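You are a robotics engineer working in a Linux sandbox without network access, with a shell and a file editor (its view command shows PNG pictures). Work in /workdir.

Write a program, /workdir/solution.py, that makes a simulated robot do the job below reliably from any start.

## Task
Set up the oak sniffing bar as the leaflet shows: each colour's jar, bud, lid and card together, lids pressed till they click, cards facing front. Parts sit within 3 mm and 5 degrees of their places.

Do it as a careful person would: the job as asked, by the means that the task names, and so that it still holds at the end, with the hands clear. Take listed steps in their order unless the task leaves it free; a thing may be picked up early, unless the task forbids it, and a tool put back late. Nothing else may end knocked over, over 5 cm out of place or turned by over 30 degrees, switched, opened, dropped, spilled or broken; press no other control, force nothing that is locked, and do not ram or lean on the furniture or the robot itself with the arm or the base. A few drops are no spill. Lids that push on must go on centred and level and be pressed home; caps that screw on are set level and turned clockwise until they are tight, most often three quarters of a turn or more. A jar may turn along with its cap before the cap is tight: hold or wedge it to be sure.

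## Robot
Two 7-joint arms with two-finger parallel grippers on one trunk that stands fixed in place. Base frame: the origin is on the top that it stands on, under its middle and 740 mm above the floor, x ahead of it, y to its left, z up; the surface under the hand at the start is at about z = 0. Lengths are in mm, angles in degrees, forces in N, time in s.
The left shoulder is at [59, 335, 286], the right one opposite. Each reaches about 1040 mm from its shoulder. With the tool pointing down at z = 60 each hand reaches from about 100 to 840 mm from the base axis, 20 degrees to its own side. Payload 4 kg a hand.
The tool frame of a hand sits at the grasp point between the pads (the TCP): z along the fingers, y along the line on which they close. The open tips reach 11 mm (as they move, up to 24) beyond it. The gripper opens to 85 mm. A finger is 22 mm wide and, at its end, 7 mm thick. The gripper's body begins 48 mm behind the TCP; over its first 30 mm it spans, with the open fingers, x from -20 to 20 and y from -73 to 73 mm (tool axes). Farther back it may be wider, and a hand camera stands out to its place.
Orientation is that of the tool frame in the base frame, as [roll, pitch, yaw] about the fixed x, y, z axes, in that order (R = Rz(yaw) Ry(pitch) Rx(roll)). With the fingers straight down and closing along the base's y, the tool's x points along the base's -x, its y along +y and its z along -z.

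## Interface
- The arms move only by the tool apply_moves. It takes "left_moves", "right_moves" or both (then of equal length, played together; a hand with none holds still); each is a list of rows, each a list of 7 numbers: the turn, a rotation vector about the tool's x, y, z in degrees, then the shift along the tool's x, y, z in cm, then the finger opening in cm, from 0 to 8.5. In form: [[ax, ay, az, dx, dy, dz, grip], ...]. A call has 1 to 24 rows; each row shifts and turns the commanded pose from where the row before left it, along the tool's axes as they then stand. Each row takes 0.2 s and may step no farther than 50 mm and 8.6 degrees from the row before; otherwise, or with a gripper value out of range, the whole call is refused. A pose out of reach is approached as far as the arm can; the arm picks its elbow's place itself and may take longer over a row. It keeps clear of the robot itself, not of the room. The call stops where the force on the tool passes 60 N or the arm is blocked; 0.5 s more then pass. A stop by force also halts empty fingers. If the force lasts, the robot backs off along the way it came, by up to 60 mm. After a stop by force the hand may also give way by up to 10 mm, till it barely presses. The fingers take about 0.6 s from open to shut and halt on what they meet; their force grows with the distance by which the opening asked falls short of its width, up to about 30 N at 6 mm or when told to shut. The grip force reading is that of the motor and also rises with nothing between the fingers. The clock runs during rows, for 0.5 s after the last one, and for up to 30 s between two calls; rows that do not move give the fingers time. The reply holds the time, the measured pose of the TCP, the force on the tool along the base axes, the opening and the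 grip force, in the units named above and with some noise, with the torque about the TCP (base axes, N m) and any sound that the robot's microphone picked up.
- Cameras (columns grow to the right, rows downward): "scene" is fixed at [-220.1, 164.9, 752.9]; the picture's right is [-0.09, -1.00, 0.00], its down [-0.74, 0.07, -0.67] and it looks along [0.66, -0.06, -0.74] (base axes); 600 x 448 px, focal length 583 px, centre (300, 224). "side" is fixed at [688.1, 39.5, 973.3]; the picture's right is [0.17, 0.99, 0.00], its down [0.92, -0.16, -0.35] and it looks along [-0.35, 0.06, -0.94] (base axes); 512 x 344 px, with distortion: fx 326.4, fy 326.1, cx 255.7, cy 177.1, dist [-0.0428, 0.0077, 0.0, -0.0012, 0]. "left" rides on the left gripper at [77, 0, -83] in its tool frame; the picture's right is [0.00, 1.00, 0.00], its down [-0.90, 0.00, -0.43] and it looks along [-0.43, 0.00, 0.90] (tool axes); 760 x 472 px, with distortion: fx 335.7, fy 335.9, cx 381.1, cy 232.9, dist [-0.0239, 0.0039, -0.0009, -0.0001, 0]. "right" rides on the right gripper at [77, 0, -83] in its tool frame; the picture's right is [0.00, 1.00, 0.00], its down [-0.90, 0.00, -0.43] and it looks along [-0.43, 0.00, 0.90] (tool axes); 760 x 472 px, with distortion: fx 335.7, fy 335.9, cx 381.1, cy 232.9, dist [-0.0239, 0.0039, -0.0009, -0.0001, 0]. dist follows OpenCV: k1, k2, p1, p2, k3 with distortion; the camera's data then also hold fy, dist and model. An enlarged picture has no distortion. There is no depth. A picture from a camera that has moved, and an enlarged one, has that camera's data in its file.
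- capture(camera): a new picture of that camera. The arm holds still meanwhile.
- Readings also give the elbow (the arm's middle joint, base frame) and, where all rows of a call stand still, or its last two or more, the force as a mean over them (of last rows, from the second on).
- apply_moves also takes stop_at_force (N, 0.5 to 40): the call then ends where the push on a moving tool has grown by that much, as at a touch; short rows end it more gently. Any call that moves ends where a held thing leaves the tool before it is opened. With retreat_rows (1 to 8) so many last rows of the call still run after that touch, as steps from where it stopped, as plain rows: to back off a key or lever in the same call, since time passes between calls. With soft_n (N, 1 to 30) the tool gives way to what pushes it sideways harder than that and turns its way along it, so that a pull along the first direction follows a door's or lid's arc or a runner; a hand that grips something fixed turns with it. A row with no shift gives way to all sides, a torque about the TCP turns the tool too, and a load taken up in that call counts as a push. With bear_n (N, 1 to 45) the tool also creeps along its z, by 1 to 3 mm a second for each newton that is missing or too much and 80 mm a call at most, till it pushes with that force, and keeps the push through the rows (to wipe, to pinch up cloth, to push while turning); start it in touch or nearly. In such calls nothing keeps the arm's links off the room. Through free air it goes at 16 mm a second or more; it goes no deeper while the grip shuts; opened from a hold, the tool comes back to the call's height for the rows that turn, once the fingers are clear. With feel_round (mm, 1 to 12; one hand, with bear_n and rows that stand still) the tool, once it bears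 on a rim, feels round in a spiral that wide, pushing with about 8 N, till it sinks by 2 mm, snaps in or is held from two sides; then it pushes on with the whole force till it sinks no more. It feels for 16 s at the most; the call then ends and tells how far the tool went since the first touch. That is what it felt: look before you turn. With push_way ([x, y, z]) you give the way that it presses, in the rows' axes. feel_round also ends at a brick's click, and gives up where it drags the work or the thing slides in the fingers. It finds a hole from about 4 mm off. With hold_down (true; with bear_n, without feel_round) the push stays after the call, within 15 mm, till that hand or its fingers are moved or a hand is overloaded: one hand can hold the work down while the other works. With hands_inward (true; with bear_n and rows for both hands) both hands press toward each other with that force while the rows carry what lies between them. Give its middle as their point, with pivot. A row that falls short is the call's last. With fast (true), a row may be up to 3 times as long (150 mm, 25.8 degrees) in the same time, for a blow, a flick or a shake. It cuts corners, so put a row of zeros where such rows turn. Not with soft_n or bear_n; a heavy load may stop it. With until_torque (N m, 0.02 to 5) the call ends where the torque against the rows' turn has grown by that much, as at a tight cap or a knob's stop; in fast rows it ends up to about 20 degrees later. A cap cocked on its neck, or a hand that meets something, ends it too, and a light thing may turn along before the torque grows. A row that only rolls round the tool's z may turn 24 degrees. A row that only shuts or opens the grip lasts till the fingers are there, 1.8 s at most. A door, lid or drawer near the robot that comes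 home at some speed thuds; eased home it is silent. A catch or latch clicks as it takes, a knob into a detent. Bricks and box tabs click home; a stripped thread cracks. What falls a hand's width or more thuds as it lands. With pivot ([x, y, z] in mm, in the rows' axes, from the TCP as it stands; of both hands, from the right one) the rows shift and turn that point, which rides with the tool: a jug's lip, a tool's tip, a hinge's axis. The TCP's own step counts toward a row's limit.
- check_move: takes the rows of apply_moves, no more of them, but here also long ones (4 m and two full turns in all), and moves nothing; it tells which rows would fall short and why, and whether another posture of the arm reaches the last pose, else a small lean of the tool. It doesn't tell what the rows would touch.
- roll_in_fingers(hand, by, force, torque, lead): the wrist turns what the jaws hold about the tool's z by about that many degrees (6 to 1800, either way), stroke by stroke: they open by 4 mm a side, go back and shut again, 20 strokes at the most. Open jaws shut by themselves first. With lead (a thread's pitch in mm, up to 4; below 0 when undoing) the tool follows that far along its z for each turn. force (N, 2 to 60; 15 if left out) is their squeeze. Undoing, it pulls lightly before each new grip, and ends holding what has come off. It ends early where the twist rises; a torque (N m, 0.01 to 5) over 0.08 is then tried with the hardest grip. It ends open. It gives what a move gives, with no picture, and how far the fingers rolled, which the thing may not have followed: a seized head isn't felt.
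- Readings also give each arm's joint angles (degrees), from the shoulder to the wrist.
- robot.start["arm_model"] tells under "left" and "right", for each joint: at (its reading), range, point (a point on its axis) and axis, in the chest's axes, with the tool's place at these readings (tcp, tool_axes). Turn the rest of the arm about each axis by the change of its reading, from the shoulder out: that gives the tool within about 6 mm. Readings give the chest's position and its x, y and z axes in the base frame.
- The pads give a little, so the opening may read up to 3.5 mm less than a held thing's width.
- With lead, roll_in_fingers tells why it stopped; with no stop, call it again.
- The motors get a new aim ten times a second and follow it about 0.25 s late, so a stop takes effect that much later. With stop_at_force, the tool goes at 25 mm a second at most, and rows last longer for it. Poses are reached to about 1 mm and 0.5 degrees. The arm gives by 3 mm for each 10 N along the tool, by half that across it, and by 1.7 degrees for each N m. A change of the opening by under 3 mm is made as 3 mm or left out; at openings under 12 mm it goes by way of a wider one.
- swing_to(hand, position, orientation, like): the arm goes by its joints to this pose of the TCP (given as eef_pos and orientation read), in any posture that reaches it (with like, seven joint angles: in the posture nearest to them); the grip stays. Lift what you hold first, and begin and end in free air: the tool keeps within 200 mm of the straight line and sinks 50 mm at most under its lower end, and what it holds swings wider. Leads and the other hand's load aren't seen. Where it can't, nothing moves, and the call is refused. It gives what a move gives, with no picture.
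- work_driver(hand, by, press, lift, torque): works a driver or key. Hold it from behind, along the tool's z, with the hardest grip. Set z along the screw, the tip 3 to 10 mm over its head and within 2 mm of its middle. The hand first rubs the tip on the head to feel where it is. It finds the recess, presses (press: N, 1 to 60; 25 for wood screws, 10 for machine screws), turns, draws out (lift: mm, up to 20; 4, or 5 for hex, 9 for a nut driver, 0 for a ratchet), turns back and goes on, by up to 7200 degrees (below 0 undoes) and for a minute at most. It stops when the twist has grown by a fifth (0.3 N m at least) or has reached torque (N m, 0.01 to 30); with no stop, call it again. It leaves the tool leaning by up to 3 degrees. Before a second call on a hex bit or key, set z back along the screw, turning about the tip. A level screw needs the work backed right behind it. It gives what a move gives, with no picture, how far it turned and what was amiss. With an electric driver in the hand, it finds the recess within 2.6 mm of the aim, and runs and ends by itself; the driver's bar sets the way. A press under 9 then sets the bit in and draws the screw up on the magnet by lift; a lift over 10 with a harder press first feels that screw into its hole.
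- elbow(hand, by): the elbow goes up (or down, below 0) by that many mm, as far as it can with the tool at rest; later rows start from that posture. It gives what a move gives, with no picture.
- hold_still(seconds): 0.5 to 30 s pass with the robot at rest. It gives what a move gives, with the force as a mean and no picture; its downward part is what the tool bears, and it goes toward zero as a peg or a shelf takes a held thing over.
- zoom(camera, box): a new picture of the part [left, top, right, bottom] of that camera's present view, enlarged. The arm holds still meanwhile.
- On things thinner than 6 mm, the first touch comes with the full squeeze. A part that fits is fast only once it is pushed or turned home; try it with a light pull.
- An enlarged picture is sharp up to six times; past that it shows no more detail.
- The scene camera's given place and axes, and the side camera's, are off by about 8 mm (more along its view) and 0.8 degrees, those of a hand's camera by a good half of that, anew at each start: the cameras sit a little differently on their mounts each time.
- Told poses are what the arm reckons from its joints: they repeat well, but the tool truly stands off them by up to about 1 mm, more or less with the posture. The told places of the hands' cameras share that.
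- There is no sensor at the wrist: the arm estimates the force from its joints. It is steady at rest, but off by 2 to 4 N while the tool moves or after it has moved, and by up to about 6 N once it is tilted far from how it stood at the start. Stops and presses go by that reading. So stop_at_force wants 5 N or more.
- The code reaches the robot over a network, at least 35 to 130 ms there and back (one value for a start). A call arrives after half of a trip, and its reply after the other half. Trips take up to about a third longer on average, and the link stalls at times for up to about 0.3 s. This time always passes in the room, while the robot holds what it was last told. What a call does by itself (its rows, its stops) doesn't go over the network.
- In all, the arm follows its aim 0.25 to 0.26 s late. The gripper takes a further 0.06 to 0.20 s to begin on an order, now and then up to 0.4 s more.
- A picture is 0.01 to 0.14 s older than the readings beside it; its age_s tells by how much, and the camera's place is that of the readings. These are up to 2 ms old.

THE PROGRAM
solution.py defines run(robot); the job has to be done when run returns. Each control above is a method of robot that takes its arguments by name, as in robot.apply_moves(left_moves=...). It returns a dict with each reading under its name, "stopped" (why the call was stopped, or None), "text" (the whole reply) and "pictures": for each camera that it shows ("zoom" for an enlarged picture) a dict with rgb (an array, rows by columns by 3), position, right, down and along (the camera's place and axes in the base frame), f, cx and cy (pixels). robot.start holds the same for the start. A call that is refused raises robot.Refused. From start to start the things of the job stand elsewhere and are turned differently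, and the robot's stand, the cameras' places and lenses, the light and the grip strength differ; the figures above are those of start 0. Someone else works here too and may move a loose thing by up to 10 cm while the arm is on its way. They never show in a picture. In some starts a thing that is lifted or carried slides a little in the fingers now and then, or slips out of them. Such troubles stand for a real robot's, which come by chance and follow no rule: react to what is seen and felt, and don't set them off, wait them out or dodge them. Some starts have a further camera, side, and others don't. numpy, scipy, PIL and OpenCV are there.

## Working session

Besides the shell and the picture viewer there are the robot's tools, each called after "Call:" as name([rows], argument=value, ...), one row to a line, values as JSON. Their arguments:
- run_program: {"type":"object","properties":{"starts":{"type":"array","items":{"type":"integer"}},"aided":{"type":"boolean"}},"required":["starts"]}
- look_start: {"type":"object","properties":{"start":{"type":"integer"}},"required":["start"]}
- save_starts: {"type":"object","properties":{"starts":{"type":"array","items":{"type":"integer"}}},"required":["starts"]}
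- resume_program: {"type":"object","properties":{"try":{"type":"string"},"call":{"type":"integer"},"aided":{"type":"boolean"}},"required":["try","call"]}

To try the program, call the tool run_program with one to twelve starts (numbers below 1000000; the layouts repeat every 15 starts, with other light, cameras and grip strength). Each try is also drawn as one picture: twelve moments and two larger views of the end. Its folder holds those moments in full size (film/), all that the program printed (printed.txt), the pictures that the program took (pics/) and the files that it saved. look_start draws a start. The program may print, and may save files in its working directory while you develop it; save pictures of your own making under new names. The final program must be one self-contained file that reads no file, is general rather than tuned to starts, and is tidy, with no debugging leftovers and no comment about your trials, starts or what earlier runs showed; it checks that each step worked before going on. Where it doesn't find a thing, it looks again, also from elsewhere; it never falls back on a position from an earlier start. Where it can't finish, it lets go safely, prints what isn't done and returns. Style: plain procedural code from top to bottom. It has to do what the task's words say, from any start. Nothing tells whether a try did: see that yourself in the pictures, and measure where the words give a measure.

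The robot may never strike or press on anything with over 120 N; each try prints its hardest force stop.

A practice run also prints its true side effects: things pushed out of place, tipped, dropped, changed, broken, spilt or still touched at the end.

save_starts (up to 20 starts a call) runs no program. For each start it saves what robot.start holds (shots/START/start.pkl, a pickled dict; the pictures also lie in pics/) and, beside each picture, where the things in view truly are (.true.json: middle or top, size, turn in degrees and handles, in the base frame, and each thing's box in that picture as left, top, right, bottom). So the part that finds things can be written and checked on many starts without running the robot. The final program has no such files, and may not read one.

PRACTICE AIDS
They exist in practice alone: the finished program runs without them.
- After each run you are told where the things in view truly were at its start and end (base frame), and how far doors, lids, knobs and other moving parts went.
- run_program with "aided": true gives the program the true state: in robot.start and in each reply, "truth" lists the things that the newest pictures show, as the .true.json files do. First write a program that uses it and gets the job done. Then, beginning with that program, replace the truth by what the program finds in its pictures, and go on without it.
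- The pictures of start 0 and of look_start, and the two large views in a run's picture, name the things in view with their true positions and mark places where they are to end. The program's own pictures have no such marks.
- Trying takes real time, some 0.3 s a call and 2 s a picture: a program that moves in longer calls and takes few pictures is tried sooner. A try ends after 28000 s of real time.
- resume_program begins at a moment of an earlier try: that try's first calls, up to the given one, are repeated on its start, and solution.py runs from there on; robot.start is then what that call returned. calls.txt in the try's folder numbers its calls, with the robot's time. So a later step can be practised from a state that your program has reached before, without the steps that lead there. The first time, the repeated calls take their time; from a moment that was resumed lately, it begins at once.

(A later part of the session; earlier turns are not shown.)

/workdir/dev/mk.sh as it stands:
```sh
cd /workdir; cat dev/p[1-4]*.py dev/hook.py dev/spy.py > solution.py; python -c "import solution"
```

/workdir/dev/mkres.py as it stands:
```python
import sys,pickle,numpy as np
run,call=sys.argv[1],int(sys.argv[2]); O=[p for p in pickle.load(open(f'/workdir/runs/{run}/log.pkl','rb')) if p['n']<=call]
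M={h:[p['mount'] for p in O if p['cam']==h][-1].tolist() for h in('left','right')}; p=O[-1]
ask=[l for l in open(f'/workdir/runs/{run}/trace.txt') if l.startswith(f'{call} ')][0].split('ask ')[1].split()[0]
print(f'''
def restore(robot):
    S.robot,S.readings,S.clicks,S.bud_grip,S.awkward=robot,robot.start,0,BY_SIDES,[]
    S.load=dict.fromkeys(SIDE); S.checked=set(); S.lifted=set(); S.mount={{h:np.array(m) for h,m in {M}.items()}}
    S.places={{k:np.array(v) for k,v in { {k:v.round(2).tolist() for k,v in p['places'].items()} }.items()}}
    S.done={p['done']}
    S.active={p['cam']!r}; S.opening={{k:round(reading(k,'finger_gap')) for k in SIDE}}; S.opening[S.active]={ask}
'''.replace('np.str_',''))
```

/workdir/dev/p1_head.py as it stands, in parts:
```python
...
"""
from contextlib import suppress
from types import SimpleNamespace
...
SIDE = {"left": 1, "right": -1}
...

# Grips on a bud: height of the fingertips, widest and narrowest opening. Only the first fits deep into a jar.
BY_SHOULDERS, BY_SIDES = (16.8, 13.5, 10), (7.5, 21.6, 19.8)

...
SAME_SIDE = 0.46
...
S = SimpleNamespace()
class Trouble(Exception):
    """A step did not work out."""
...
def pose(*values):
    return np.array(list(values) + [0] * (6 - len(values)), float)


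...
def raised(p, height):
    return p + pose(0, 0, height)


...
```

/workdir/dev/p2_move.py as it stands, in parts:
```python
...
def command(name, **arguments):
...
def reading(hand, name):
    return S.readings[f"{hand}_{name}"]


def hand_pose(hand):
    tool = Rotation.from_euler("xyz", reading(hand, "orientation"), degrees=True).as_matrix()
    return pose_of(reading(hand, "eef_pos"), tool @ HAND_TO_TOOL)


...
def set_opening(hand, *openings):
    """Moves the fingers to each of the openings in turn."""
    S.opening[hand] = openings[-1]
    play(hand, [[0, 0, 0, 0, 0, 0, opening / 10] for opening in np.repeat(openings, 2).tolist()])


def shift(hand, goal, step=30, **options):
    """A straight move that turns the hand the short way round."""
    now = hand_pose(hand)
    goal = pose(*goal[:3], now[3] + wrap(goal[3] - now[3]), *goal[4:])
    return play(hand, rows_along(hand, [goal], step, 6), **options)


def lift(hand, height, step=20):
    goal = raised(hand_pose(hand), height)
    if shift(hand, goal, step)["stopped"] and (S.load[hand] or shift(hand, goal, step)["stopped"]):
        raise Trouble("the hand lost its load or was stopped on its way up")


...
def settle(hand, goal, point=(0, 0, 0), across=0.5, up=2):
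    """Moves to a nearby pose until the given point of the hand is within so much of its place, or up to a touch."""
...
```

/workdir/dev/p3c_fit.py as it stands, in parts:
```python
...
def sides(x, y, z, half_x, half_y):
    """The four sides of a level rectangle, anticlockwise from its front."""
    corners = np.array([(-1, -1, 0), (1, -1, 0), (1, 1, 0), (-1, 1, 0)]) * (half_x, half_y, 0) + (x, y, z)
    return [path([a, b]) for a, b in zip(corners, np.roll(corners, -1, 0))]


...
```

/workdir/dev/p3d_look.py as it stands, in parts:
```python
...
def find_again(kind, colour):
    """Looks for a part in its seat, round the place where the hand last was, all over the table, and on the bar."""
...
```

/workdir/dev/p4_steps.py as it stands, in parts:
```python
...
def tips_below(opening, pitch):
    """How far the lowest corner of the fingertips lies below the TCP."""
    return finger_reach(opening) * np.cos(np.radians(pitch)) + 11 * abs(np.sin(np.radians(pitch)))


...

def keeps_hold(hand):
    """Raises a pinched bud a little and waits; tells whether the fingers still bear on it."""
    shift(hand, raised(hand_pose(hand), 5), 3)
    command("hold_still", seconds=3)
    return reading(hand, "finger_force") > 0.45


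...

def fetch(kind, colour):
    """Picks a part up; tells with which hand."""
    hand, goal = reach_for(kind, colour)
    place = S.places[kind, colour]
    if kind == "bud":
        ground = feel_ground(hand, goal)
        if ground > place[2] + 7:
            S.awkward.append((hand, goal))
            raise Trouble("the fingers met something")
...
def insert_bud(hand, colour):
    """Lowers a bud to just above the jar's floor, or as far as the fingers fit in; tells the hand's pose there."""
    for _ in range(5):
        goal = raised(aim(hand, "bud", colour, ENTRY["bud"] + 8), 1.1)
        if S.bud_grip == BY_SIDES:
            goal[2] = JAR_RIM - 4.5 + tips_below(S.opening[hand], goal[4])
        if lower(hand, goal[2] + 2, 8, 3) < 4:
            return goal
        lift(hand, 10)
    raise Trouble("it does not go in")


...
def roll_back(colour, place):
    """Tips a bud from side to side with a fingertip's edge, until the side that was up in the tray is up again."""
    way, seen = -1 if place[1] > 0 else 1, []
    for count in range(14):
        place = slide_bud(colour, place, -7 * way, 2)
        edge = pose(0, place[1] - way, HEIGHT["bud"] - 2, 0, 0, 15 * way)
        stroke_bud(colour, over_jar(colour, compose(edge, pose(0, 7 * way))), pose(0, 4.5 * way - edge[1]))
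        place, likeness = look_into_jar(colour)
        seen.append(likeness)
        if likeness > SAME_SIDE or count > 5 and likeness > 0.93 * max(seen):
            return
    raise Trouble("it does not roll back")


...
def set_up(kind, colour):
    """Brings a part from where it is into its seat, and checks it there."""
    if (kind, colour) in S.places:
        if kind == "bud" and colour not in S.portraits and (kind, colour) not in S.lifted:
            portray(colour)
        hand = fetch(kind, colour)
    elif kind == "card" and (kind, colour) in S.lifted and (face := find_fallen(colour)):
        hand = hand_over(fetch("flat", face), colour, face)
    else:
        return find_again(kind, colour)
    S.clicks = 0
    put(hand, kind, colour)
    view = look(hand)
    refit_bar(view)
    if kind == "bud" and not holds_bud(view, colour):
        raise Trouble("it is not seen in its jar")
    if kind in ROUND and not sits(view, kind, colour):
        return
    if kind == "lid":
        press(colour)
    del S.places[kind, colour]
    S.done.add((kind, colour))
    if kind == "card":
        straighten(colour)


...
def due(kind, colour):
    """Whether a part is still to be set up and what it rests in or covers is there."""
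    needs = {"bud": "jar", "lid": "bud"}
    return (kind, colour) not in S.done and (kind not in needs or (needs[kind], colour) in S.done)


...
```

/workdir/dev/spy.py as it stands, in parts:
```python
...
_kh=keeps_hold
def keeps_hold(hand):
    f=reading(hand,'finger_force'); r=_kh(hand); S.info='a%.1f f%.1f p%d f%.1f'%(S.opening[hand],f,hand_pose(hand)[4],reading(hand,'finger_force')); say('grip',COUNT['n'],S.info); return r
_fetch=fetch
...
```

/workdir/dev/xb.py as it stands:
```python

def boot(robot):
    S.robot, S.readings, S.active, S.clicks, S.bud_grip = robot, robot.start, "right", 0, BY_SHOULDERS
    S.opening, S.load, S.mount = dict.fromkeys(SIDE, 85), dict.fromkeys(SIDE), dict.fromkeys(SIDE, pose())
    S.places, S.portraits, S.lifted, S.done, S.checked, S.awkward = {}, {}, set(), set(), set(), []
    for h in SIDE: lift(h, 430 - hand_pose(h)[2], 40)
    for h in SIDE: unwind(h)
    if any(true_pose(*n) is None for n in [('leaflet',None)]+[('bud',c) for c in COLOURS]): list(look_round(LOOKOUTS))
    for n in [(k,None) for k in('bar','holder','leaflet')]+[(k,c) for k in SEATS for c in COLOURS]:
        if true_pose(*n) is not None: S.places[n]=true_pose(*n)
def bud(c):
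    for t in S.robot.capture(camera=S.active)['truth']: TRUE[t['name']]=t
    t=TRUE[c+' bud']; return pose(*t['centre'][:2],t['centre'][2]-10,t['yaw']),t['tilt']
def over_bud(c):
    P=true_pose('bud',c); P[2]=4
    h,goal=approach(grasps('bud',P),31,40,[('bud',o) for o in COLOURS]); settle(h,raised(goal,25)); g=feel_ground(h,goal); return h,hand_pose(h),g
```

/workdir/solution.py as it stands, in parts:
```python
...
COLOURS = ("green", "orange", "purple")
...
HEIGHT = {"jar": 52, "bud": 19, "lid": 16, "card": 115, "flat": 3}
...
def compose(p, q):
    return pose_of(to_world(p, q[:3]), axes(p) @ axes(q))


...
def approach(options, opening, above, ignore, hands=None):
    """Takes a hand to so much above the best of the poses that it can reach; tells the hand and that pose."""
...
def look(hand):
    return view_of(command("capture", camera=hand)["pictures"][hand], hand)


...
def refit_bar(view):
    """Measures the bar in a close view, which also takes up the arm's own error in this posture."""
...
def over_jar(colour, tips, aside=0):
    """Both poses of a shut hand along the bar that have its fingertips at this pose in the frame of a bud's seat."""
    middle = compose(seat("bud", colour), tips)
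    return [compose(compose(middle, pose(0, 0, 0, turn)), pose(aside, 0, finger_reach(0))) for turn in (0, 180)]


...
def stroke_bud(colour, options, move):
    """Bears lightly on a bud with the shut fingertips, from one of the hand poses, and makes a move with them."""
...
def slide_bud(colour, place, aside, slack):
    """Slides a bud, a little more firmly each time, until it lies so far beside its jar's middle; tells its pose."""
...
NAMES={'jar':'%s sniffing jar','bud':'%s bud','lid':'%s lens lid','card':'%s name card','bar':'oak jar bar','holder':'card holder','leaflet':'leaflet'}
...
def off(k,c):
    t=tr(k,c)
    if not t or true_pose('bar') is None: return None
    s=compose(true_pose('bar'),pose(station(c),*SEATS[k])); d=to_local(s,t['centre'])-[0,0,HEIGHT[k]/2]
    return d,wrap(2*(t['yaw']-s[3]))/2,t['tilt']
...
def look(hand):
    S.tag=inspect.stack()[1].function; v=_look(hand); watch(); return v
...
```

```bash
cd /workdir; ls runs | tail -30; for r in runs/104_*; do echo $r; cat $r/printed.txt | cut -c1-900 | head -20; done; for r in runs/102_* runs/103_*; do echo $r; cat $r/printed.txt | cut -c1-300; done
```

```text
102_start125
102_start73
102_start85
102_start90
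102_start95
103_start78
104_start100
104_start103
104_start105
104_start78
105_start3
105_start7
106_start18
106_start24
106_start7
106_start78
107_start18
107_start24
107_start3
107_start78
108_start100
108_start105
108_start18
108_start24
108_start3
108_start78
109_start103
109_start105
109_start3
109_start78
runs/104_start100
  blocked 109 jar 23.4
  blocked 115 jar 10.6
  blocked 136 jar 21.5
  blocked 157 jar 20.8
  blocked 173 jar 22.6
  !! stopped 174 stopped in row 2 (right hand): it sank and bears again, or is held fro
Trouble with the green jar: it does not go in
   at 175
Trouble with the orange bud: it slips out of the fingers
   at 359
  MOVED 367 orange bud by 11 z14 t0
Trouble with the orange bud: it slips out of the fingers
   at 412
  MOVED 416 orange bud by 1 z14 t1
C 535 g  [1.7 y1 L78|2.6 y0] [2.7 y-1 L77|1.5 y-1] [1.3 y1 L77|1.5 y0] 
C 562 o  [5.8 y-1 L31|5.3 y0 t62] [6.4 y5 L29|6.4 y1 t62] [6.0 y-2 L29|6.8 y-3 t62] [4.5 y-6 L33|4.2 y-2 t119] [1.9 y2 L34|2.3 y4 t119] [6.1 y2 L31|6.4 y2 t119] [6.3 y-1 L34|7.3 y0 t119] [6.3 y0 L33|7.3 y0 t119] [7.2 y-3 L31|7.8 y-1 t119] [6.3 y1 L32|7.3 y2 t119] [7.5 y-2 L32|8.7 y-1 t119] [7.8 y-4 L31|8.7 y-2 t119] [6.6 y0 L31|7.8 y1 t119] [4.4 y0 L35|4.4 y1 t179] [4.5 y-1 L35|4.4 y1 t179] [0.7 y3 L36|0.9 y2 t179] [1.5 y-1 L35|1.2 y-2 t179] [0.9 y0 L35|0.9 y-1 t179] 
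C 765 p  [2.4 y1 L79|2.7 y0] [0.7 y0 L77|0.3 y0] 
  MOVED 790 green lens lid by 67 z8 t0
Trouble with the green lid: it is not where it was
   at 790
runs/104_start103
Trouble with the green bud: it slips out of the fingers
   at 202
Trouble with the orange bud: it slips out of the fingers
   at 305
  MOVED 312 orange bud by 3 z14 t0
  !! stopped 421 stopped in row 6 (left hand): the held thing left the tool; the comman
C 427 g  [5.8 y6 L76|4.5 y5] [1.2 y0 L77|1.6 y-1] 
C 446 o  [5.1 y4 L77|5.3 y0 t1] [1.8 y-1 L79|2.0 y-4 t1] [2.4 y-1 L80|2.7 y-2 t1] [1.5 y1 L80|2.0 y-1 t1] 
C 486 p  [2.4 y20 L30|1.9 y22 t120] [7.2 y2 L27|6.9 y3 t120] [4.8 y6 L28|5.5 y1 t60] [6.3 y-4 L29|5.4 y-4 t60] [7.8 y4 L28|7.6 y-1 t60] [7.0 y-3 L28|6.9 y-5 t60] [5.9 y-2 L70|6.8 y-4] [5.6 y-2 L69|6.8 y-4] [1.9 y-1 L71|1.9 y-2] [1.3 y1 L71|2.0 y0] 
  !! stopped 772 stopped in row 3 (right hand): the held thing left the tool; the comma
Trouble with the orange card: the hand lost its load or was stopped on its way up
   at 772
gg2 o3 p3 g2 o3 
930 1339.0
runs/104_start105
  unwind 189 carry left
Trouble with the green bud: it slips out of the fingers
   at 250
  MOVED 256 green bud by 6 z14 t0
Trouble with the green bud: it slips out of the fingers
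   at 298
  MOVED 303 green bud by 10 z14 t60
C 456 g  [3.7 y1 L28|3.9 y0 t60] [7.5 y4 L27|7.8 y-1 t60] [5.3 y0 L27|5.8 y-5 t60] [6.4 y-9 L68|5.8 y-4] [6.3 y-8 L67|5.8 y-4] [0.9 y3 L70|0.3 y4] [0.6 y-1 L70|1.2 y1] 
C 522 o  [6.7 y6 L28|7.3 y2 t60] [5.4 y0 L28|5.4 y-4 t60] [7.2 y-7 L71|7.7 y-3] [7.2 y-6 L72|7.7 y-3] [1.2 y1 L74|0.9 y3] 
C 564 p  [4.3 y-2 L67|4.9 y0] [1.7 y3 L69|1.5 y2] [0.9 y0 L68|1.9 y-1] 
gggg2 o3 p2 g3 o2 
840 1121.3
runs/104_start78
Trouble with the green bud: it slips out of the fingers
   at 208
Trouble with the green bud: it slips out of the fingers
   at 259
  !! stopped 398 stopped in row 4 (right hand): the force on the tool passed its limit 
  heard 399 thud, thud
Trouble with the purple bud: it slips out of the fingers
   at 409
  MOVED 413 purple bud by 792 z-730 t120
  MOVED 413 sample tray by 123 z4 t0
Trouble with the purple bud: no view shows the bud
   at 499
Trouble with the purple bud: no view shows the bud
   at 593
Trouble with the purple bud: no view shows the bud
   at 687
Trouble with the purple bud: no view shows the bud
   at 778
Trouble with the purple bud: no view shows the bud
   at 872
runs/102_start100
Trouble with the purple bud: it slips out of the fingers
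   at 286
  unwind 338 look_down left
  unwind 412 look_down left
  unwind 486 look_down left
  MOVED 491 purple bud by 6 z14 t0
C g  [1.8 y3|2.1 y2] [1.5 y0|0.8 y-1] [1.1 y0|0.7 y-1] t0
C o  [5.7 y26|5.5 y23] [0.8 y-1|1.1 y-2] t60
C p  [1.3 y2|1.1 y0] [0.7 y0|2.2 y-1] t60
  !! stopped 774 stopped in row 3 (right hand): the held thing left the tool; the comma
Trouble with the orange card: the hand lost its load or was stopped on its way up
   at 774
g3 o2 p3 g2 o2 
901 1055.4
runs/102_start103
Trouble with the green bud: it slips out of the fingers
   at 183
  !! stopped 272 stopped in row 3 (right hand): the held thing left the tool; the comma
Trouble with the orange bud: the hand lost its load or was stopped on its way up
   at 272
  unwind 330 look_down left
  unwind 404 look_down left
  unwind 478 look_down left
  MOVED 484 orange bud by 6 z14 t60
Trouble with the purple bud: it slips out of the fingers
   at 606
  MOVED 613 purple bud by 10 z14 t2
bud p 156,-157,-31 y-50 t120 a20.4 f1.2 p0 f0.8 f0.0 NOT SEEN
Trouble with the purple bud: it is not seen in its jar
   at 688
C g  [6.9 y-3|6.6 y-2] [3.0 y3|1.6 y1] [1.9 y2|1.6 y-2] [1.7 y-2|0.7 y-4] [0.4 y0|1.6 y-2] t0
C o  [6.6 y46|4.8 y49] [2.3 y20|2.3 y20] [0.8 y0|0.9 y0] t119
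C p  [3.3 y-9|3.2 y-10] [1.5 y0|1.1 y-1] [1.6 y-1|1.4 y-1] [0.7 y-1|1.0 y0] t120
  !! stopped 944 stopped in row 10 (right hand): the held thing left the tool; the comm
Trouble with the orange lid: stopped in row 10 (right hand): the held thing left the tool; the commanded pose is now the measured one
   at 944
  !! stopped 1145 stopped in row 3 (right hand): the held thing left the tool; the comma
Trouble with the purple card: the hand lost its load or was stopped on its way up
   at 1145
gg2 ooo3 ppp2 g2 o4 
1295 1540.6
runs/102_start105
  unwind 186 carry left
Trouble with the green bud: it slips out of the fingers
   at 237
  MOVED 243 green bud by 9 z14 t0
C g  [3.7 y-12|3.7 y-17] [0.9 y-2|0.7 y-5] [1.5 y0|2.0 y-3] [1.5 y0|1.2 y-3] t60
C o  [4.2 y1|4.5 y3] [1.2 y0|1.4 y2] t0
C p  [4.0 y6|3.5 y6] [0.4 y0|0.5 y0] t0
g3 oooo4 p3 g3 o4 
706 902.2
runs/102_start110
Trouble with the orange bud: it slips out of the fingers
   at 253
Trouble with the orange bud: it slips out of the fingers
   at 301
Trouble with the orange bud: it slips out of the fingers
   at 359
C g  [1.1 y2|2.2 y1] [1.5 y0|0.7 y-1] [0.9 y0|0.7 y-1] t0
C o  [4.9 y2|5.4 y1] [1.3 y-1|1.4 y-2] t1
C p  [4.5 y9|3.6 y7] [1.5 y-1|1.1 y-1] [2.8 y0|2.1 y-1] [0.6 y0|0.1 y-1] t0
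  unwind 668 carry right
g2 o2 pp3 g3 o2 
841 1082.8
runs/102_start118
C g  [2.3 y0|1.6 y0] [0.8 y1|0.7 y0] t0
C o  [3.4 y-1|2.8 y0] [1.2 y-1|1.4 y0] t0
C p  [3.6 y-1|3.2 y-1] [0.7 y0|1.0 y0] t0
  !! stopped 446 stopped in row 9 (right hand): the held thing left the tool; the comma
  heard 446 thud
Trouble with the purple lid: stopped in row 9 (right hand): the held thing left the tool; the commanded pose is now the measured one
   at 446
g3 oo3 p2 g3 o2 
607 804.3
runs/102_start125
Trouble with the purple bud: it slips out of the fingers
   at 297
  unwind 347 look_down left
  unwind 421 look_down left
  unwind 495 look_down left
C g  [2.4 y1|2.1 y0] [2.4 y-1|1.9 y-2] [1.2 y0|2.0 y-1] t0
C o  [4.3 y-1|3.8 y-1] [2.1 y2|2.0 y0] [1.1 y-1|0.8 y-2] t0
C p  [6.5 y4|6.3 y2] [0.9 y0|1.1 y-2] t2
ggggg2 o2 pp3 g2 o2 
921 976.0
runs/102_start73
Trouble with the green bud: it slips out of the fingers
   at 182
C g  [5.2 y6|4.8 y5] [1.5 y-1|0.7 y-1] [0.3 y0|0.7 y-1] t0
C o  [4.2 y-6|4.0 y-9] [0.6 y-1|1.6 y-4] t60
C p  [3.8 y-2|3.5 y1] [1.3 y2|1.1 y3] [1.3 y0|1.7 y1] t0
g0 ooo4 p2 g0 o4 
645 880.9
runs/102_start85
  !! stopped 120 stopped in row 10 (right hand): the held thing left the tool; the comm
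Trouble with the orange jar: stopped in row 10 (right hand): the held thing left the tool; the commanded pose is now the measured one
   at 120
Trouble with the green bud: it slips out of the fingers
   at 211
C g  [4.9 y4|4.4 y3] [2.1 y-2|2.6 y-1] [2.3 y1|2.2 y2] [0.6 y1|1.6 y1] t0
C o  [4.6 y-10|4.0 y-9] [0.3 y0|0.2 y1] t0
C p  [7.2 y37|6.6 y34] [0.9 y8|1.9 y5] [1.5 y0|1.7 y-2] [0.7 y1|1.9 y-2] t60
  !! stopped 532 stopped in row 6 (right hand): the held thing left the tool; the comma
  heard 532 thud
Trouble with the purple lid: stopped in row 6 (right hand): the held thing left the tool; the commanded pose is now the measured one
   at 532
  blocked 563 lid 11.0
  blocked 566 lid 11.0
  blocked 571 lid 11.3
  blocked 580 lid 11.1
  blocked 590 lid 11.6
Trouble with the purple lid: it does not go in
   at 592
  !! stopped 594 stopped in row 24 (right hand): the held thing left the tool; the comm
  heard 594 thud
  !! stopped 595 stopped in row 1 (right hand): the held thing left the tool; the comma
  MOVED 600 purple bud by 8 z45 t60
  !! stopped 618 stopped in row 9 (right hand): the held thing left the tool; the comma
  heard 618 thud
Trouble with the purple lid: stopped in row 9 (right hand): the held thing left the tool; the commanded pose is now the measured one
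   at 618
  blocked 653 lid 10.8
  blocked 661 lid 10.8
  blocked 664 lid 10.9
  blocked 674 lid 10.7
  blocked 686 lid 11.5
Trouble with the purple lid: it does not go in
   at 688
  blocked 727 lid 11.2
  blocked 730 lid 11.2
  blocked 738 lid 11.2
  blocked 744 lid 11.2
  blocked 754 lid 11.1
Trouble with the purple lid: it does not go in
   at 756
  blocked 796 lid 11.0
  blocked 799 lid 10.9
  blocked 804 lid 11.0
  MOVED 807 purple sniffing jar by 2 z41 t0
  MOVED 807 purple bud by 7 z45 t60
  blocked 820 lid 11.3
  MOVED 823 purple bud by 4 z45 t60
  blocked 828 lid 11.0
Trouble with the purple lid: it does not go in
   at 830
  MOVED 836 purple bud by 4 z45 t60
Trouble with the purple lid: no view shows the lid
   at 920
Trouble with the purple lid: no view shows the lid
   at 1014
Trouble with the purple lid: no view shows the lid
   at 1106
Trouble with the purple lid: no view shows the lid
   at 1200
Trouble with the purple lid: no view shows the lid
   at 1288
Trouble with the purple lid: no view shows the lid
   at 1348
Trouble with the purple lid: no view shows the lid
   at 1437
Trouble with the purple lid: no view shows the lid
   at 1523
Trouble with the purple lid: no view shows the lid
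   at 1615
  unwind 1664 look_down left
Trouble with the purple lid: no view shows the lid
   at 1756
Trouble with the purple lid: no view shows the lid
   at 1848
Trouble with the purple lid: no view shows the lid
   at 1940
  unwind 1989 look_down left
Trouble with the purple lid: no view shows the lid
   at 2076
Not done: the purple lid is not set in
g2 oo3 p2 g2 o4 
2218 3081.4
runs/102_start90
  unwind 196 carry left
C g  [1.5 y0|2.9 y-1] [0.7 y0|0.7 y0] t0
C o  [3.6 y1|2.8 y0] [0.8 y-1|1.4 y-1] t0
C p  [2.1 y0|1.3 y-1] [0.6 y0|0.9 y0] t0
gg4 o2 p2 g4 o2 
648 813.5
runs/102_start95
  blocked 94 jar 22.4
  blocked 122 jar 20.4
  !! stopped 123 stopped in row 1 (right hand): the held thing left the tool; the comma
Trouble with the orange jar: the hand lost its load or was stopped on its way up
   at 123
C g  [1.5 y1|1.2 y0] [1.8 y1|1.1 y0] [0.3 y-1|1.3 y-1] t0
C o  [0.7 y1|0.6 y0] t0
C p  [2.6 y2|3.1 y1] [2.8 y0|2.3 y-1] [1.3 y0|2.0 y-1] t0
  MOVED 471 orange lens lid by 87 z8 t0
g3 ooooo3 p2 g3 o4 
710 919.4
runs/103_start78
(15, 0, 2, 4.5, 0) g -7.7 y0 F0>-2,-2 -> 3.5 y0 t60>0 OK | o -5.8 y0 F1>-0,1 -> 5.4 y0 t120>60 OK
(15, 2, 2, 4.5, 1) o -7.7 y-1 F2>1,-0 -> -8.1 y-8 t60>60 | p -7.6 y-1 F0>-3,-2 -> 3.1 y-1 t0>60 OK
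(15, 3.5, 2, 4.5, 2) p -7.2 y-1 F1>-3,-2 -> -7.6 y-1 t0>0 | g -6.6 y0 F-0>-1,-2 -> -6.2 y0 t60>60
(20, 1, 2, 6, 1) g -8.6 y0 F-0>-2,-4 -> -9.0 y-1 t0>0 | o -4.9 y0 F1>-2,1 -> -4.4 y1 t60>60
(20, 3, 2, 6, 2) o -7.7 y-1 F-0>-1,2 -> 2.2 y-1 t60>120 OK | p -3.6 y0 F-0>-1,1 -> -4.9 y-1 t60>60
(15, 2, 3, 4.5, 0) p -6.7 y0 F-1>-2,-4 -> -6.2 y-1 t0>0 | g -6.6 y0 F1>-2,-1 -> -7.1 y-1 t60>60
(15, -2, 2, 4.5, 0) g -7.3 y0 F1>1,0 -> 3.9 y0 t0>60 OK | o -5.8 y0 F2>-3,1 -> 5.4 y0 t60>0 OK

405 1164.9
```

```bash
cd /workdir; python3 - <<'E'
s=open('dev/p4_steps.py').read()
a=s.index('def keeps_hold(hand):'); b=s.index('def fetch(kind, colour):')
s=s[:a]+'''def keeps_hold(hand, force):
    """Raises a pinched bud a little and waits; tells whether the fingers still bear on it with that force."""
    shift(hand, raised(hand_pose(hand), 5), 3)
    command("hold_still", seconds=3)
    return reading(hand, "finger_force") > force


def pinch_shoulders(hand, openings):
    """On a bud's sloping shoulders the squeeze is hardly felt, so it ends a few steps after the first touch."""
    touches = 0
    for opening in openings:
        set_opening(hand, opening + 3.2, opening)
        touches += reading(hand, "finger_force") > 0.3
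        if reading(hand, "finger_force") > 1.15 or touches > 4:
            break
    return keeps_hold(hand, 0.45)


def pinch_sides(hand, openings):
    """By its sides a bud is easily crushed, so the very first grip that is felt is tried, and only three more."""
    grip, touches = hand_pose(hand), 0
    for opening in openings:
        set_opening(hand, opening + 3.2, opening)
        if reading(hand, "finger_force") > 0.3:
            if keeps_hold(hand, 0.3):
                return True
            shift(hand, grip, 2)
            if (touches := touches + 1) > 3:
                break
    return False


def pinch(hand, ground):
    """Lines a bud up gently, and grips it a little tighter each time until it holds; tells the hand's pose.

    Once a bud has slipped out of the grip by its shoulders, buds are taken by their sides.
    """
    grip, (height, openings) = hand_pose(hand), S.bud_grip
    shift(hand, raised(grip, 4.5), 4)
    set_opening(hand, 28, 24.8, 27.2, 24, 27.2, 23.2, 26.4, 22.4, 26)
    grip[2] = max(ground + height - abs(grip[4]) / 12 + tips_below(openings[0], grip[4]), grip[2] + 1.2)
    settle(hand, grip, across=1, up=0.3)
    grip = hand_pose(hand)
    if (pinch_shoulders if S.bud_grip is BY_SHOULDERS else pinch_sides)(hand, openings):
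        return grip
    S.bud_grip = BY_SIDES
    raise Trouble("it slips out of the fingers")


'''+s[b:]
s=s.replace('if S.bud_grip == BY_SIDES:','if S.bud_grip is BY_SIDES:')
open('dev/p4_steps.py','w').write(s)
s=open('dev/p1_head.py').read()
s=s.replace('''# Grips on a bud: height of the fingertips, widest and narrowest opening. Only the first fits deep into a jar.
BY_SHOULDERS, BY_SIDES = (16.8, 13.5, 10), (7.5, 21.6, 19.8)''','''# Grips on a bud: the height of the fingertips and the openings to try. Only the first fits deep into a jar.
BY_SHOULDERS, BY_SIDES = (16.8, np.arange(13.5, 10, -0.125)), (4.5, np.arange(20.75, 18, -0.2))''')
open('dev/p1_head.py','w').write(s)
s=open('dev/spy.py').read()
s=s.replace('def keeps_hold(hand):','def keeps_hold(hand,force):').replace('r=_kh(hand);','r=_kh(hand,force);')
open('dev/spy.py','w').write(s)
E
grep -n "bud_grip" dev/p*.py; grep -n "stroke_bud\|look_into" runs/104_start100/trace.txt | cut -c1-110 | awk 'NR%12==0' | head -30; grep -n "feel_ground" runs/104_start10[035]/trace.txt | cut -c1-170 | head -20
```

```text
dev/p4_steps.py:96:    grip, (height, openings) = hand_pose(hand), S.bud_grip
dev/p4_steps.py:102:    if (pinch_shoulders if S.bud_grip is BY_SHOULDERS else pinch_sides)(hand, openings):
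dev/p4_steps.py:104:    S.bud_grip = BY_SIDES
dev/p4_steps.py:231:        if S.bud_grip is BY_SIDES:
dev/p4_steps.py:433:    S.robot, S.readings, S.active, S.clicks, S.bud_grip = robot, robot.start, "right", 0, BY_SHOULDERS
547:547 shift<lift<stroke_bud<slide_bud l [270.9  -3.4 100.3 148.2   0.1  -0.2] gap 0.0/25.2 ask 0.0 F[-0.1, 0
559:559 approach<look_into_jar<look_into_jar<slide_bud l [271.8  -4.4 101.3 150.    0.    0. ] gap 0.0/26.1 as
571:571 shift<stroke_bud<slide_bud<roll_back l [354.8 -58.5  77.  149.2   0.5  -0.1] gap 0.0/21.8 ask 0.0 F[1.
583:583 shift<stroke_bud<slide_bud<roll_back l [350.6 -58.9  75.7 144.4   0.   -0.1] gap 0.0/21.7 ask 0.0 F[-1
595:595 shift<lift<stroke_bud<roll_back l [356.3 -49.  101.1 149.1   0.3 -15.2] gap 0.0/26.0 ask 0.0 F[1.7, 0.
607:607 approach<look_into_jar<look_into_jar<slide_bud l [350.7 -58.3 100.6 155.3   0.1  -0.1] gap 0.0/25.6 as
619:619 follow<approach<look_into_jar<look_into_jar l [306.7 -24.9 114.1 148.8   0.2  -0.3] gap 0.0/25.9 ask 0
631:631 look<look_into_jar<look_into_jar<roll_back l [306.1 -25.2 114.4 149.    0.1  -0.1] gap 0.0/25.8 ask 0.
643:643 shift<lift<stroke_bud<roll_back l [355.8 -48.6 101.8 149.4   0.2 -15. ] gap 0.0/25.5 ask 0.0 F[-0.3, 1
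655:655 shift<lift<stroke_bud<roll_back l [356.3 -48.1 101.1 149.4   0.1 -14.8] gap 0.0/25.5 ask 0.0 F[1.8, 0.
667:667 shift<lower<lower<stroke_bud l [350.4 -59.5  80.2 148.8   0.    0. ] gap 0.0/24.9 ask 0.0 F[0.5, 1.2, 
679:679 shift<settle<stroke_bud<roll_back l [350.3 -58.1  95.5 149.    0.  -15. ] gap 0.0/25.8 ask 0.0 F[1.2, 
691:691 follow<approach<stroke_bud<roll_back l [349.7 -59.7 121.  149.1  -0.4 -15.1] gap 0.0/25.9 ask 0.0 F[0.
703:703 shift<settle<stroke_bud<slide_bud l [349.9 -58.7  95.9 148.9   0.    0. ] gap 0.0/26.0 ask 0.0 F[2.4, 
715:715 follow<approach<stroke_bud<roll_back l [350.5 -58.1 121.2 149.3  -0.2 -15.3] gap 0.0/25.6 ask 0.0 F[-1
727:727 follow<approach<look_into_jar<look_into_jar l [306.9 -24.9 113.9 149.2   0.1   0. ] gap 0.0/25.7 ask 0
739:739 look<look_into_jar<look_into_jar<slide_bud l [306.7 -25.1 114.8 149.3   0.    0.2] gap 0.0/25.5 ask 0.
751:751 follow<approach<look_into_jar<look_into_jar l [306.8 -25.  114.  148.9   0.    0. ] gap 0.0/25.2 ask 0
763:763 follow<approach<look_into_jar<look_into_jar l [307.2 -24.7 114.4 149.4   0.2   0.1] gap 0.0/25.6 ask 0
775:775 shift<settle<stroke_bud<slide_bud l [ 436.3 -103.7   95.5  149.3    0.     0.3] gap 0.0/26.2 ask 0.0 F
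runs/104_start100/trace.txt:276:276 shift<lower<lower<feel_ground r [ 318.9 -354.6   27.5 -150.7   -0.1   -0.2] gap 30.8/0.2 ask 31.0 F[1.0, -0.6, -0.6] q[-22, 33, -22, 1
runs/104_start100/trace.txt:326:326 shift<lower<lower<feel_ground r [ 262.4 -277.    28.9 -137.1  -10.3   -0. ] gap 31.6/0.1 ask 31.0 F[0.3, 0.4, -0.1] q[-7, 38, -38, 140
runs/104_start100/trace.txt:381:381 shift<lower<lower<feel_ground l [ 254.3 -284.6   27.7   47.1    0.1    0. ] gap 30.8/0.1 ask 31.0 F[0.5, 0.9, -1.8] q[82, 62, 24, 58, 
runs/104_start100/trace.txt:389:389 shift<lower<lower<feel_ground l [ 252.  -287.8   27.7   46.5    0.2   -0.1] gap 31.2/0.6 ask 31.0 F[-0.7, -0.1, 0.1] q[81, 62, 22, 57,
runs/104_start100/trace.txt:427:427 shift<lower<lower<feel_ground l [ 253.3 -287.1   27.7   40.7    0.1    0.1] gap 30.8/0.1 ask 31.0 F[-0.6, 0.8, 0.7] q[81, 62, 21, 57, 
runs/104_start100/trace.txt:437:437 shift<lower<lower<feel_ground l [ 251.6 -288.4   27.6   43.5   -0.2    0.2] gap 30.8/0.1 ask 31.0 F[-0.6, 1.5, 0.5] q[80, 62, 20, 56, 
runs/104_start100/trace.txt:510:510 shift<lower<lower<feel_ground l [ 288.7 -319.2   28.    50.4   -0.1   -0.4] gap 30.8/0.2 ask 31.0 F[1.1, 0.9, 1.3] q[76, 68, 18, 41, -
runs/104_start103/trace.txt:179:179 shift<lower<lower<feel_ground r [ 370.  -366.9   27.5   47.2    0.1   -0.2] gap 30.7/0.1 ask 31.0 F[2.0, 0.2, 1.0] q[-143, -55, -107, 
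runs/104_start103/trace.txt:223:223 shift<lower<lower<feel_ground r [ 372.2 -366.3   27.6   44.1   -0.1    0.1] gap 30.7/0.0 ask 31.0 F[1.3, -0.7, 0.8] q[-145, -53, -111,
runs/104_start103/trace.txt:235:235 shift<lower<lower<feel_ground r [ 369.3 -368.1   27.5   46.1   -0.1   -0.1] gap 30.7/0.0 ask 31.0 F[1.3, 1.0, 1.3] q[-145, -52, -111, 
runs/104_start103/trace.txt:281:281 shift<lower<lower<feel_ground r [ 291.1 -313.    28.9   55.8    9.8   -0. ] gap 30.7/0.1 ask 31.0 F[1.9, 1.5, -0.5] q[-121, -59, -101,
runs/104_start103/trace.txt:326:326 shift<lower<lower<feel_ground l [ 289.  -319.6   27.5   49.3   -0.1   -0.1] gap 31.2/0.2 ask 31.0 F[0.9, 0.3, 1.7] q[59, 74, -45, 39, 
runs/104_start103/trace.txt:334:334 shift<lower<lower<feel_ground l [ 287.5 -321.8   27.5   48.8   -0.3   -0.2] gap 31.2/0.3 ask 31.0 F[-0.6, 1.4, 0.7] q[59, 74, -44, 38,
runs/104_start103/trace.txt:392:392 shift<lower<lower<feel_ground l [ 330.6 -339.9   28.8   73.7    9.9    0. ] gap 30.7/0.1 ask 31.0 F[0.5, 0.2, -0.1] q[53, 73, -42, 42,
runs/104_start105/trace.txt:220:220 shift<lower<lower<feel_ground l [126.3  26.1  29.1 146.  -10.   -0.2] gap 31.3/0.1 ask 31.0 F[-0.9, 1.8, 1.1] q[52, 38, -26, 123, 19, 
runs/104_start105/trace.txt:267:267 shift<lower<lower<feel_ground l [118.2  30.6  29.2 156.2 -10.1   0.1] gap 30.8/0.0 ask 31.0 F[-0.2, 0.5, 0.7] q[50, 38, -28, 126, 21, 
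runs/104_start105/trace.txt:276:276 shift<lower<lower<feel_ground l [121.6  28.8  29.2 153.6 -10.   -0.2] gap 30.8/0.1 ask 31.0 F[-0.3, 0.7, 0.7] q[51, 38, -27, 125, 20, 
runs/104_start105/trace.txt:315:315 shift<lower<lower<feel_ground l [108.8  33.7  29.3 149.9 -10.   -0.3] gap 30.8/0.2 ask 31.0 F[-0.1, -0.4, 1.3] q[47, 41, -36, 126, 32,
runs/104_start105/trace.txt:327:327 shift<lower<lower<feel_ground l [119.9  27.9  29.8 -28.4  30.3  -0.2] gap 30.8/0.0 ask 31.0 F[1.4, 1.1, 1.1] q[20, 84, -84, 109, 56, 7
runs/104_start105/trace.txt:372:372 shift<lower<lower<feel_ground l [169.7 110.9  29.1 157.7  -9.7  -0.3] gap 30.8/0.3 ask 31.0 F[1.0, 0.4, -0.5] q[82, 35, 35, 137, -50, 
```

```bash
cd /workdir; sed -n 776,786p runs/104_start100/trace.txt | cut -c1-130; cat > dev/x20.py <<'E'

def state(c):
    for t in S.robot.capture(camera=S.active)['truth']: TRUE[t['name']]=t
    o = off('bud', c); return pose(*o[0][:2], 0, o[1]), o[2]
def _run(robot):
    restore(robot); S.portraits={}; out = {}; rng=np.random.default_rng(1)
    global look_into_jar
    for c in COLOURS:
        S.cur = NAMES['bud'] % c
        refit_bar(look(approach(over_jar(c, pose(0, 0, 56), 55), 0, 0, [])[0]))
        look_into_jar=state
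        for i in rng.permutation(len(V)):
            o,d=V[i]; p,t0=state(c); way=-1 if p[1]>0 else 1
            try: p=slide_bud(c,p,-7*way,2)
            except Trouble: continue
            t0=off('bud',c)[2]
            edge = pose(0, p[1] - o*way, HEIGHT["bud"] - d, 0, 0, 15 * way)
            stroke_bud(c, over_jar(c, compose(edge, pose(0, 7 * way))), pose(0, 4.5 * way - edge[1]))
            q,t1=state(c)
            out.setdefault(V[i], []).append('%s%+d t%d %.0f>%.0f%s' % (c[0], way, t0, p[1] * way, q[1] * way, ' OK' if abs(abs(t1 - t0) - 60) < 9 else ''))
    for k in V: print(k, ' | '.join(out.get(k,[])))
V = [(o,d) for o in (-0.5,1,2.5,4) for d in (1.5,2.3,3.1,3.9)]
E
sh dev/mk.sh; python3 dev/mkres.py 104_start100 782 >> solution.py; cat dev/x20.py >> solution.py; python3 -c "import solution"
```

```text
776 shift<settle<stroke_bud<slide_bud l [ 434.7 -103.5   96.7  149.     0.3   -0.2] gap 0.0/26.1 ask 0.0 F[-0.3, 1.4, -0.1] q[70, 
777 shift<lower<lower<stroke_bud l [ 434.8 -104.    79.6  149.     0.2   -0.1] gap 0.0/25.9 ask 0.0 F[0.5, 1.9, 1.1] q[70, 53, 41,
778 shift<stroke_bud<slide_bud<arrange_bud l [ 435.7 -103.7   77.4  149.     0.3    0.4] gap 0.0/22.1 ask 0.0 F[0.3, 0.9, 1.2] q[6
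779 shift<stroke_bud<slide_bud<arrange_bud l [ 436.3 -102.3   76.6  148.5   -0.2    0. ] gap 0.0/22.5 ask 0.0 F[0.2, -0.2, 1.7] q[
780 shift<lift<stroke_bud<slide_bud l [ 436.7 -101.8  101.1  148.5   -0.2    0. ] gap 0.0/25.7 ask 0.0 F[1.4, 0.2, -1.9] q[69, 51,
781 approach<look_into_jar<look_into_jar<slide_bud l [ 436.7 -101.8  101.1  148.5   -0.2    0. ] gap 0.0/25.7 ask 0.0 F[1.4, 0.2, 
782 follow<approach<look_into_jar<look_into_jar l [389.1 -73.7 114.6 149.   -0.1   0.5] gap 0.0/25.5 ask 0.0 F[0.6, 0.4, -1.7] q[7
783 look<look_into_jar<look_into_jar<slide_bud l [389.1 -73.7 114.6 149.   -0.1   0.5] gap 0.0/25.5 ask 0.0 F[0.6, 0.4, -1.7] q[75
784 look_into_jar<look_into_jar<slide_bud<arrange_bud l [389.1 -73.7 114.6 149.   -0.1   0.5] gap 0.0/25.5 ask 0.0 F[0.6, 0.4, -1.
785 approach<reach_for<fetch<fetch l [389.1 -73.7 114.6 149.   -0.1   0.5] gap 0.0/25.5 ask 72.0 F[0.6, 0.4, -1.7] q[75, 44, 43, 8
786 follow<approach<reach_for<fetch l [225.  125.5 112.2  74.9   0.   -0.2] gap 72.8/0.0 ask 72.0 F[0.4, 0.5, -0.8] q[74, 15, 28, 
```

```bash
cd /workdir; python3 - <<'E'
s=open('dev/x20.py').read()
s=s.replace("def state(c):\n","def state(c):\n    approach(over_jar(c, pose(0, 0, 56), 55), 0, 0, [])\n")
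open('dev/x20.py','w').write(s)
E
sh dev/mk.sh; python3 dev/mkres.py 104_start100 784 >> solution.py; cat dev/x20.py >> solution.py; python3 -c "import solution"; sed -n 782,786p runs/104_start100/calls.txt | cut -c1-100
```

```text
782 1123.2 s apply_moves
783 1123.3 s capture
784 1123.7 s zoom
785 1125.7 s check_move
786 1130.1 s apply_moves
```

Call:
resume_program(try="104_start100", call=784, aided=true)

```text
start 100: the program ran to its end; ended at 2682 s after 1137 calls; force stops 0; side effects: none; picture: runs/110_start100/film.png
truly, at the start (base frame, mm): oak jar bar middle [359.0, -45.0, 14.0], turned -31.0 degrees; green sniffing jar middle [-19.0, 131.0, 26.0], turned -64.0 degrees; green bud middle [320.0, -353.0, 14.0], turned 28.0 degrees; green name card middle [573.0, -264.0, 63.0], turned -50.0 degrees; orange sniffing jar middle [157.0, 79.0, 26.0], turned -41.0 degrees; orange bud middle [260.0, -278.0, 14.0], turned 42.0 degrees; orange name card middle [602.0, -239.0, 63.0], turned -50.0 degrees; purple sniffing jar middle [121.0, -120.0, 26.0], turned -25.0 degrees; purple bud middle [290.0, -316.0, 14.0], turned 56.0 degrees; purple name card middle [544.0, -288.0, 63.0], turned -50.0 degrees; green lens lid middle [225.0, 128.0, 8.0], turned -56.0 degrees; orange lens lid middle [69.0, 187.0, 8.0], turned -73.0 degrees; purple lens lid middle [311.0, 246.0, 8.0], turned -66.0 degrees; leaflet middle [555.0, 82.0, 133.0], turned -45.0 degrees; card holder middle [572.0, -264.0, 13.0], turned -50.0 degrees; sample tray middle [290.0, -316.0, 4.0], turned -52.0 degrees
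truly, at the end (base frame, mm): oak jar bar middle [359.0, -45.0, 14.0], turned -31.0 degrees; green sniffing jar middle [273.0, -2.0, 41.0], turned -91.0 degrees; green bud middle [276.0, 5.0, 45.0], turned -30.0 degrees; green name card middle [573.0, -264.0, 63.0], turned -50.0 degrees; orange sniffing jar middle [354.0, -53.0, 41.0], turned -62.0 degrees; orange bud middle [357.0, -46.0, 44.0], turned -29.0 degrees; orange name card middle [602.0, -239.0, 63.0], turned -50.0 degrees; purple sniffing jar middle [437.0, -101.0, 41.0], turned 4.0 degrees; purple bud middle [437.0, -99.0, 45.0], turned -31.0 degrees; purple name card middle [544.0, -288.0, 63.0], turned -50.0 degrees; green lens lid middle [225.0, 128.0, 8.0], turned -56.0 degrees; orange lens lid middle [69.0, 187.0, 8.0], turned -73.0 degrees; purple lens lid middle [311.0, 246.0, 8.0], turned -66.0 degrees; leaflet middle [555.0, 82.0, 133.0], turned -45.0 degrees; card holder middle [572.0, -264.0, 13.0], turned -50.0 degrees; sample tray middle [291.0, -318.0, 4.0], turned -52.0 degrees
  MOVED 359 green bud by 8 z45 t0
  MOVED 703 orange bud by 5 z44 t118
(-0.5, 1.5) g+1 t120 -5>-6 | o-1 t179 -8>-6 | p+1 t180 -8>5 OK
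(-0.5, 2.3) g-1 t0 -6>-6 | o-1 t62 -7>-5 | p-1 t180 -7>4 OK
(-0.5, 3.1) g-1 t180 -6>-8 | o-1 t118 -7>-6 | p-1 t180 -6>6 OK
(-0.5, 3.9) g-1 t60 -8>3 OK | o-1 t62 -5>-7 | p+1 t120 -7>4 OK
(1, 1.5) g-1 t60 -8>0 OK | o-1 t1 -7>-7 | p-1 t180 -5>-8
(1, 2.3) g+1 t180 -7>6 | o-1 t1 -8>1 OK | p-1 t180 -8>-2 OK
(1, 3.1) g-1 t120 -8>-0 OK | o-1 t62 -7>-6 | p+1 t120 -6>-4 OK
(1, 3.9) g+1 t60 -8>1 OK | o-1 t119 -7>-0 OK | p-1 t180 -5>4 OK
(2.5, 1.5) g-1 t180 -6>5 OK | o+1 t61 -6>-8 | p-1 t120 -7>4 OK
(2.5, 2.3) g+1 t120 -6>6 OK | o-1 t1 -8>0 OK | p-1 t120 -7>-1 OK
(2.5, 3.1) g-1 t0 -6>4 OK | o+1 t61 -8>4 OK | p-1 t0 -8>-2 OK
(2.5, 3.9) g-1 t180 -7>-0 OK | o-1 t62 -6>4 OK | p-1 t60 -7>-1 OK
(4, 1.5) g-1 t0 -7>1 OK | o+1 t1 -6>8 | p+1 t120 -6>5 OK
(4, 2.3) g-1 t180 -6>-0 | o-1 t179 -6>-0 OK | p+1 t180 -8>8
(4, 3.1) g+1 t60 -5>8 | o+1 t61 -6>6 | p-1 t180 -8>8
(4, 3.9) g+1 t0 -7>8 | o-1 t61 -7>-0 OK | p+1 t180 -6>7

999 2681.8
```

```bash
cd /workdir; python3 - <<'E'
s=open('dev/p4_steps.py').read()
a=s.index('    way, seen = -1 if'); b=s.index('    raise Trouble("it does not roll back")')
s=s[:a]+'''    way = -1 if place[1] > 0 else 1
    for behind in (2.2, 2.8, 1.6) * 5:
        place = slide_bud(colour, place, -7 * way, 2)
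        edge = pose(0, place[1] - behind * way, HEIGHT["bud"] - 3.3, 0, 0, 15 * way)
        stroke_bud(colour, over_jar(colour, compose(edge, pose(0, 7 * way))), pose(0, 4.5 * way - edge[1]))
        place, likeness = look_into_jar(colour)
        if likeness > SAME_SIDE:
            return
'''+s[b:]
s=s.replace('''    else:
        return find_again(kind, colour)
    S.clicks = 0
''','''    else:
        S.searches[kind, colour] += 1
        find_again(kind, colour)
        del S.searches[kind, colour]
        return
    S.clicks = 0
''')
s=s.replace('''    """Whether a part is still to be set up and what it rests in or covers is there."""
    needs = {"bud": "jar", "lid": "bud"}
    return (kind, colour) not in S.done and (kind not in needs or (needs[kind], colour) in S.done)
''','''    """Whether a part is still to be set up and not lost, and what it rests in or covers is there."""
    needs = {"bud": "jar", "lid": "bud"}
    ready = kind not in needs or (needs[kind], colour) in S.done
    return ready and (kind, colour) not in S.done and S.searches[kind, colour] < 4
''')
s=s.replace('''    S.places, S.portraits, S.lifted, S.done, S.checked, S.awkward = {}, {}, set(), set(), set(), []
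''','''    S.places, S.portraits, S.searches, S.awkward = {}, {}, Counter(), []
    S.lifted, S.done, S.checked = set(), set(), set()
''')
open('dev/p4_steps.py','w').write(s)
s=open('dev/p1_head.py').read()
s=s.replace('from contextlib import suppress','from collections import Counter\nfrom contextlib import suppress')
open('dev/p1_head.py','w').write(s)
for f in('dev/xb.py',):
    s=open(f).read(); s=s.replace("    for h in SIDE: lift(h, 430","    S.searches=Counter()\n    for h in SIDE: lift(h, 430"); open(f,'w').write(s)
s=open('dev/mkres.py').read(); s=s.replace("S.checked=set();","S.checked=set(); S.searches=Counter(); S.portraits={{}};"); open('dev/mkres.py','w').write(s)
E
sh dev/mk.sh
```

```text
(no output)
```

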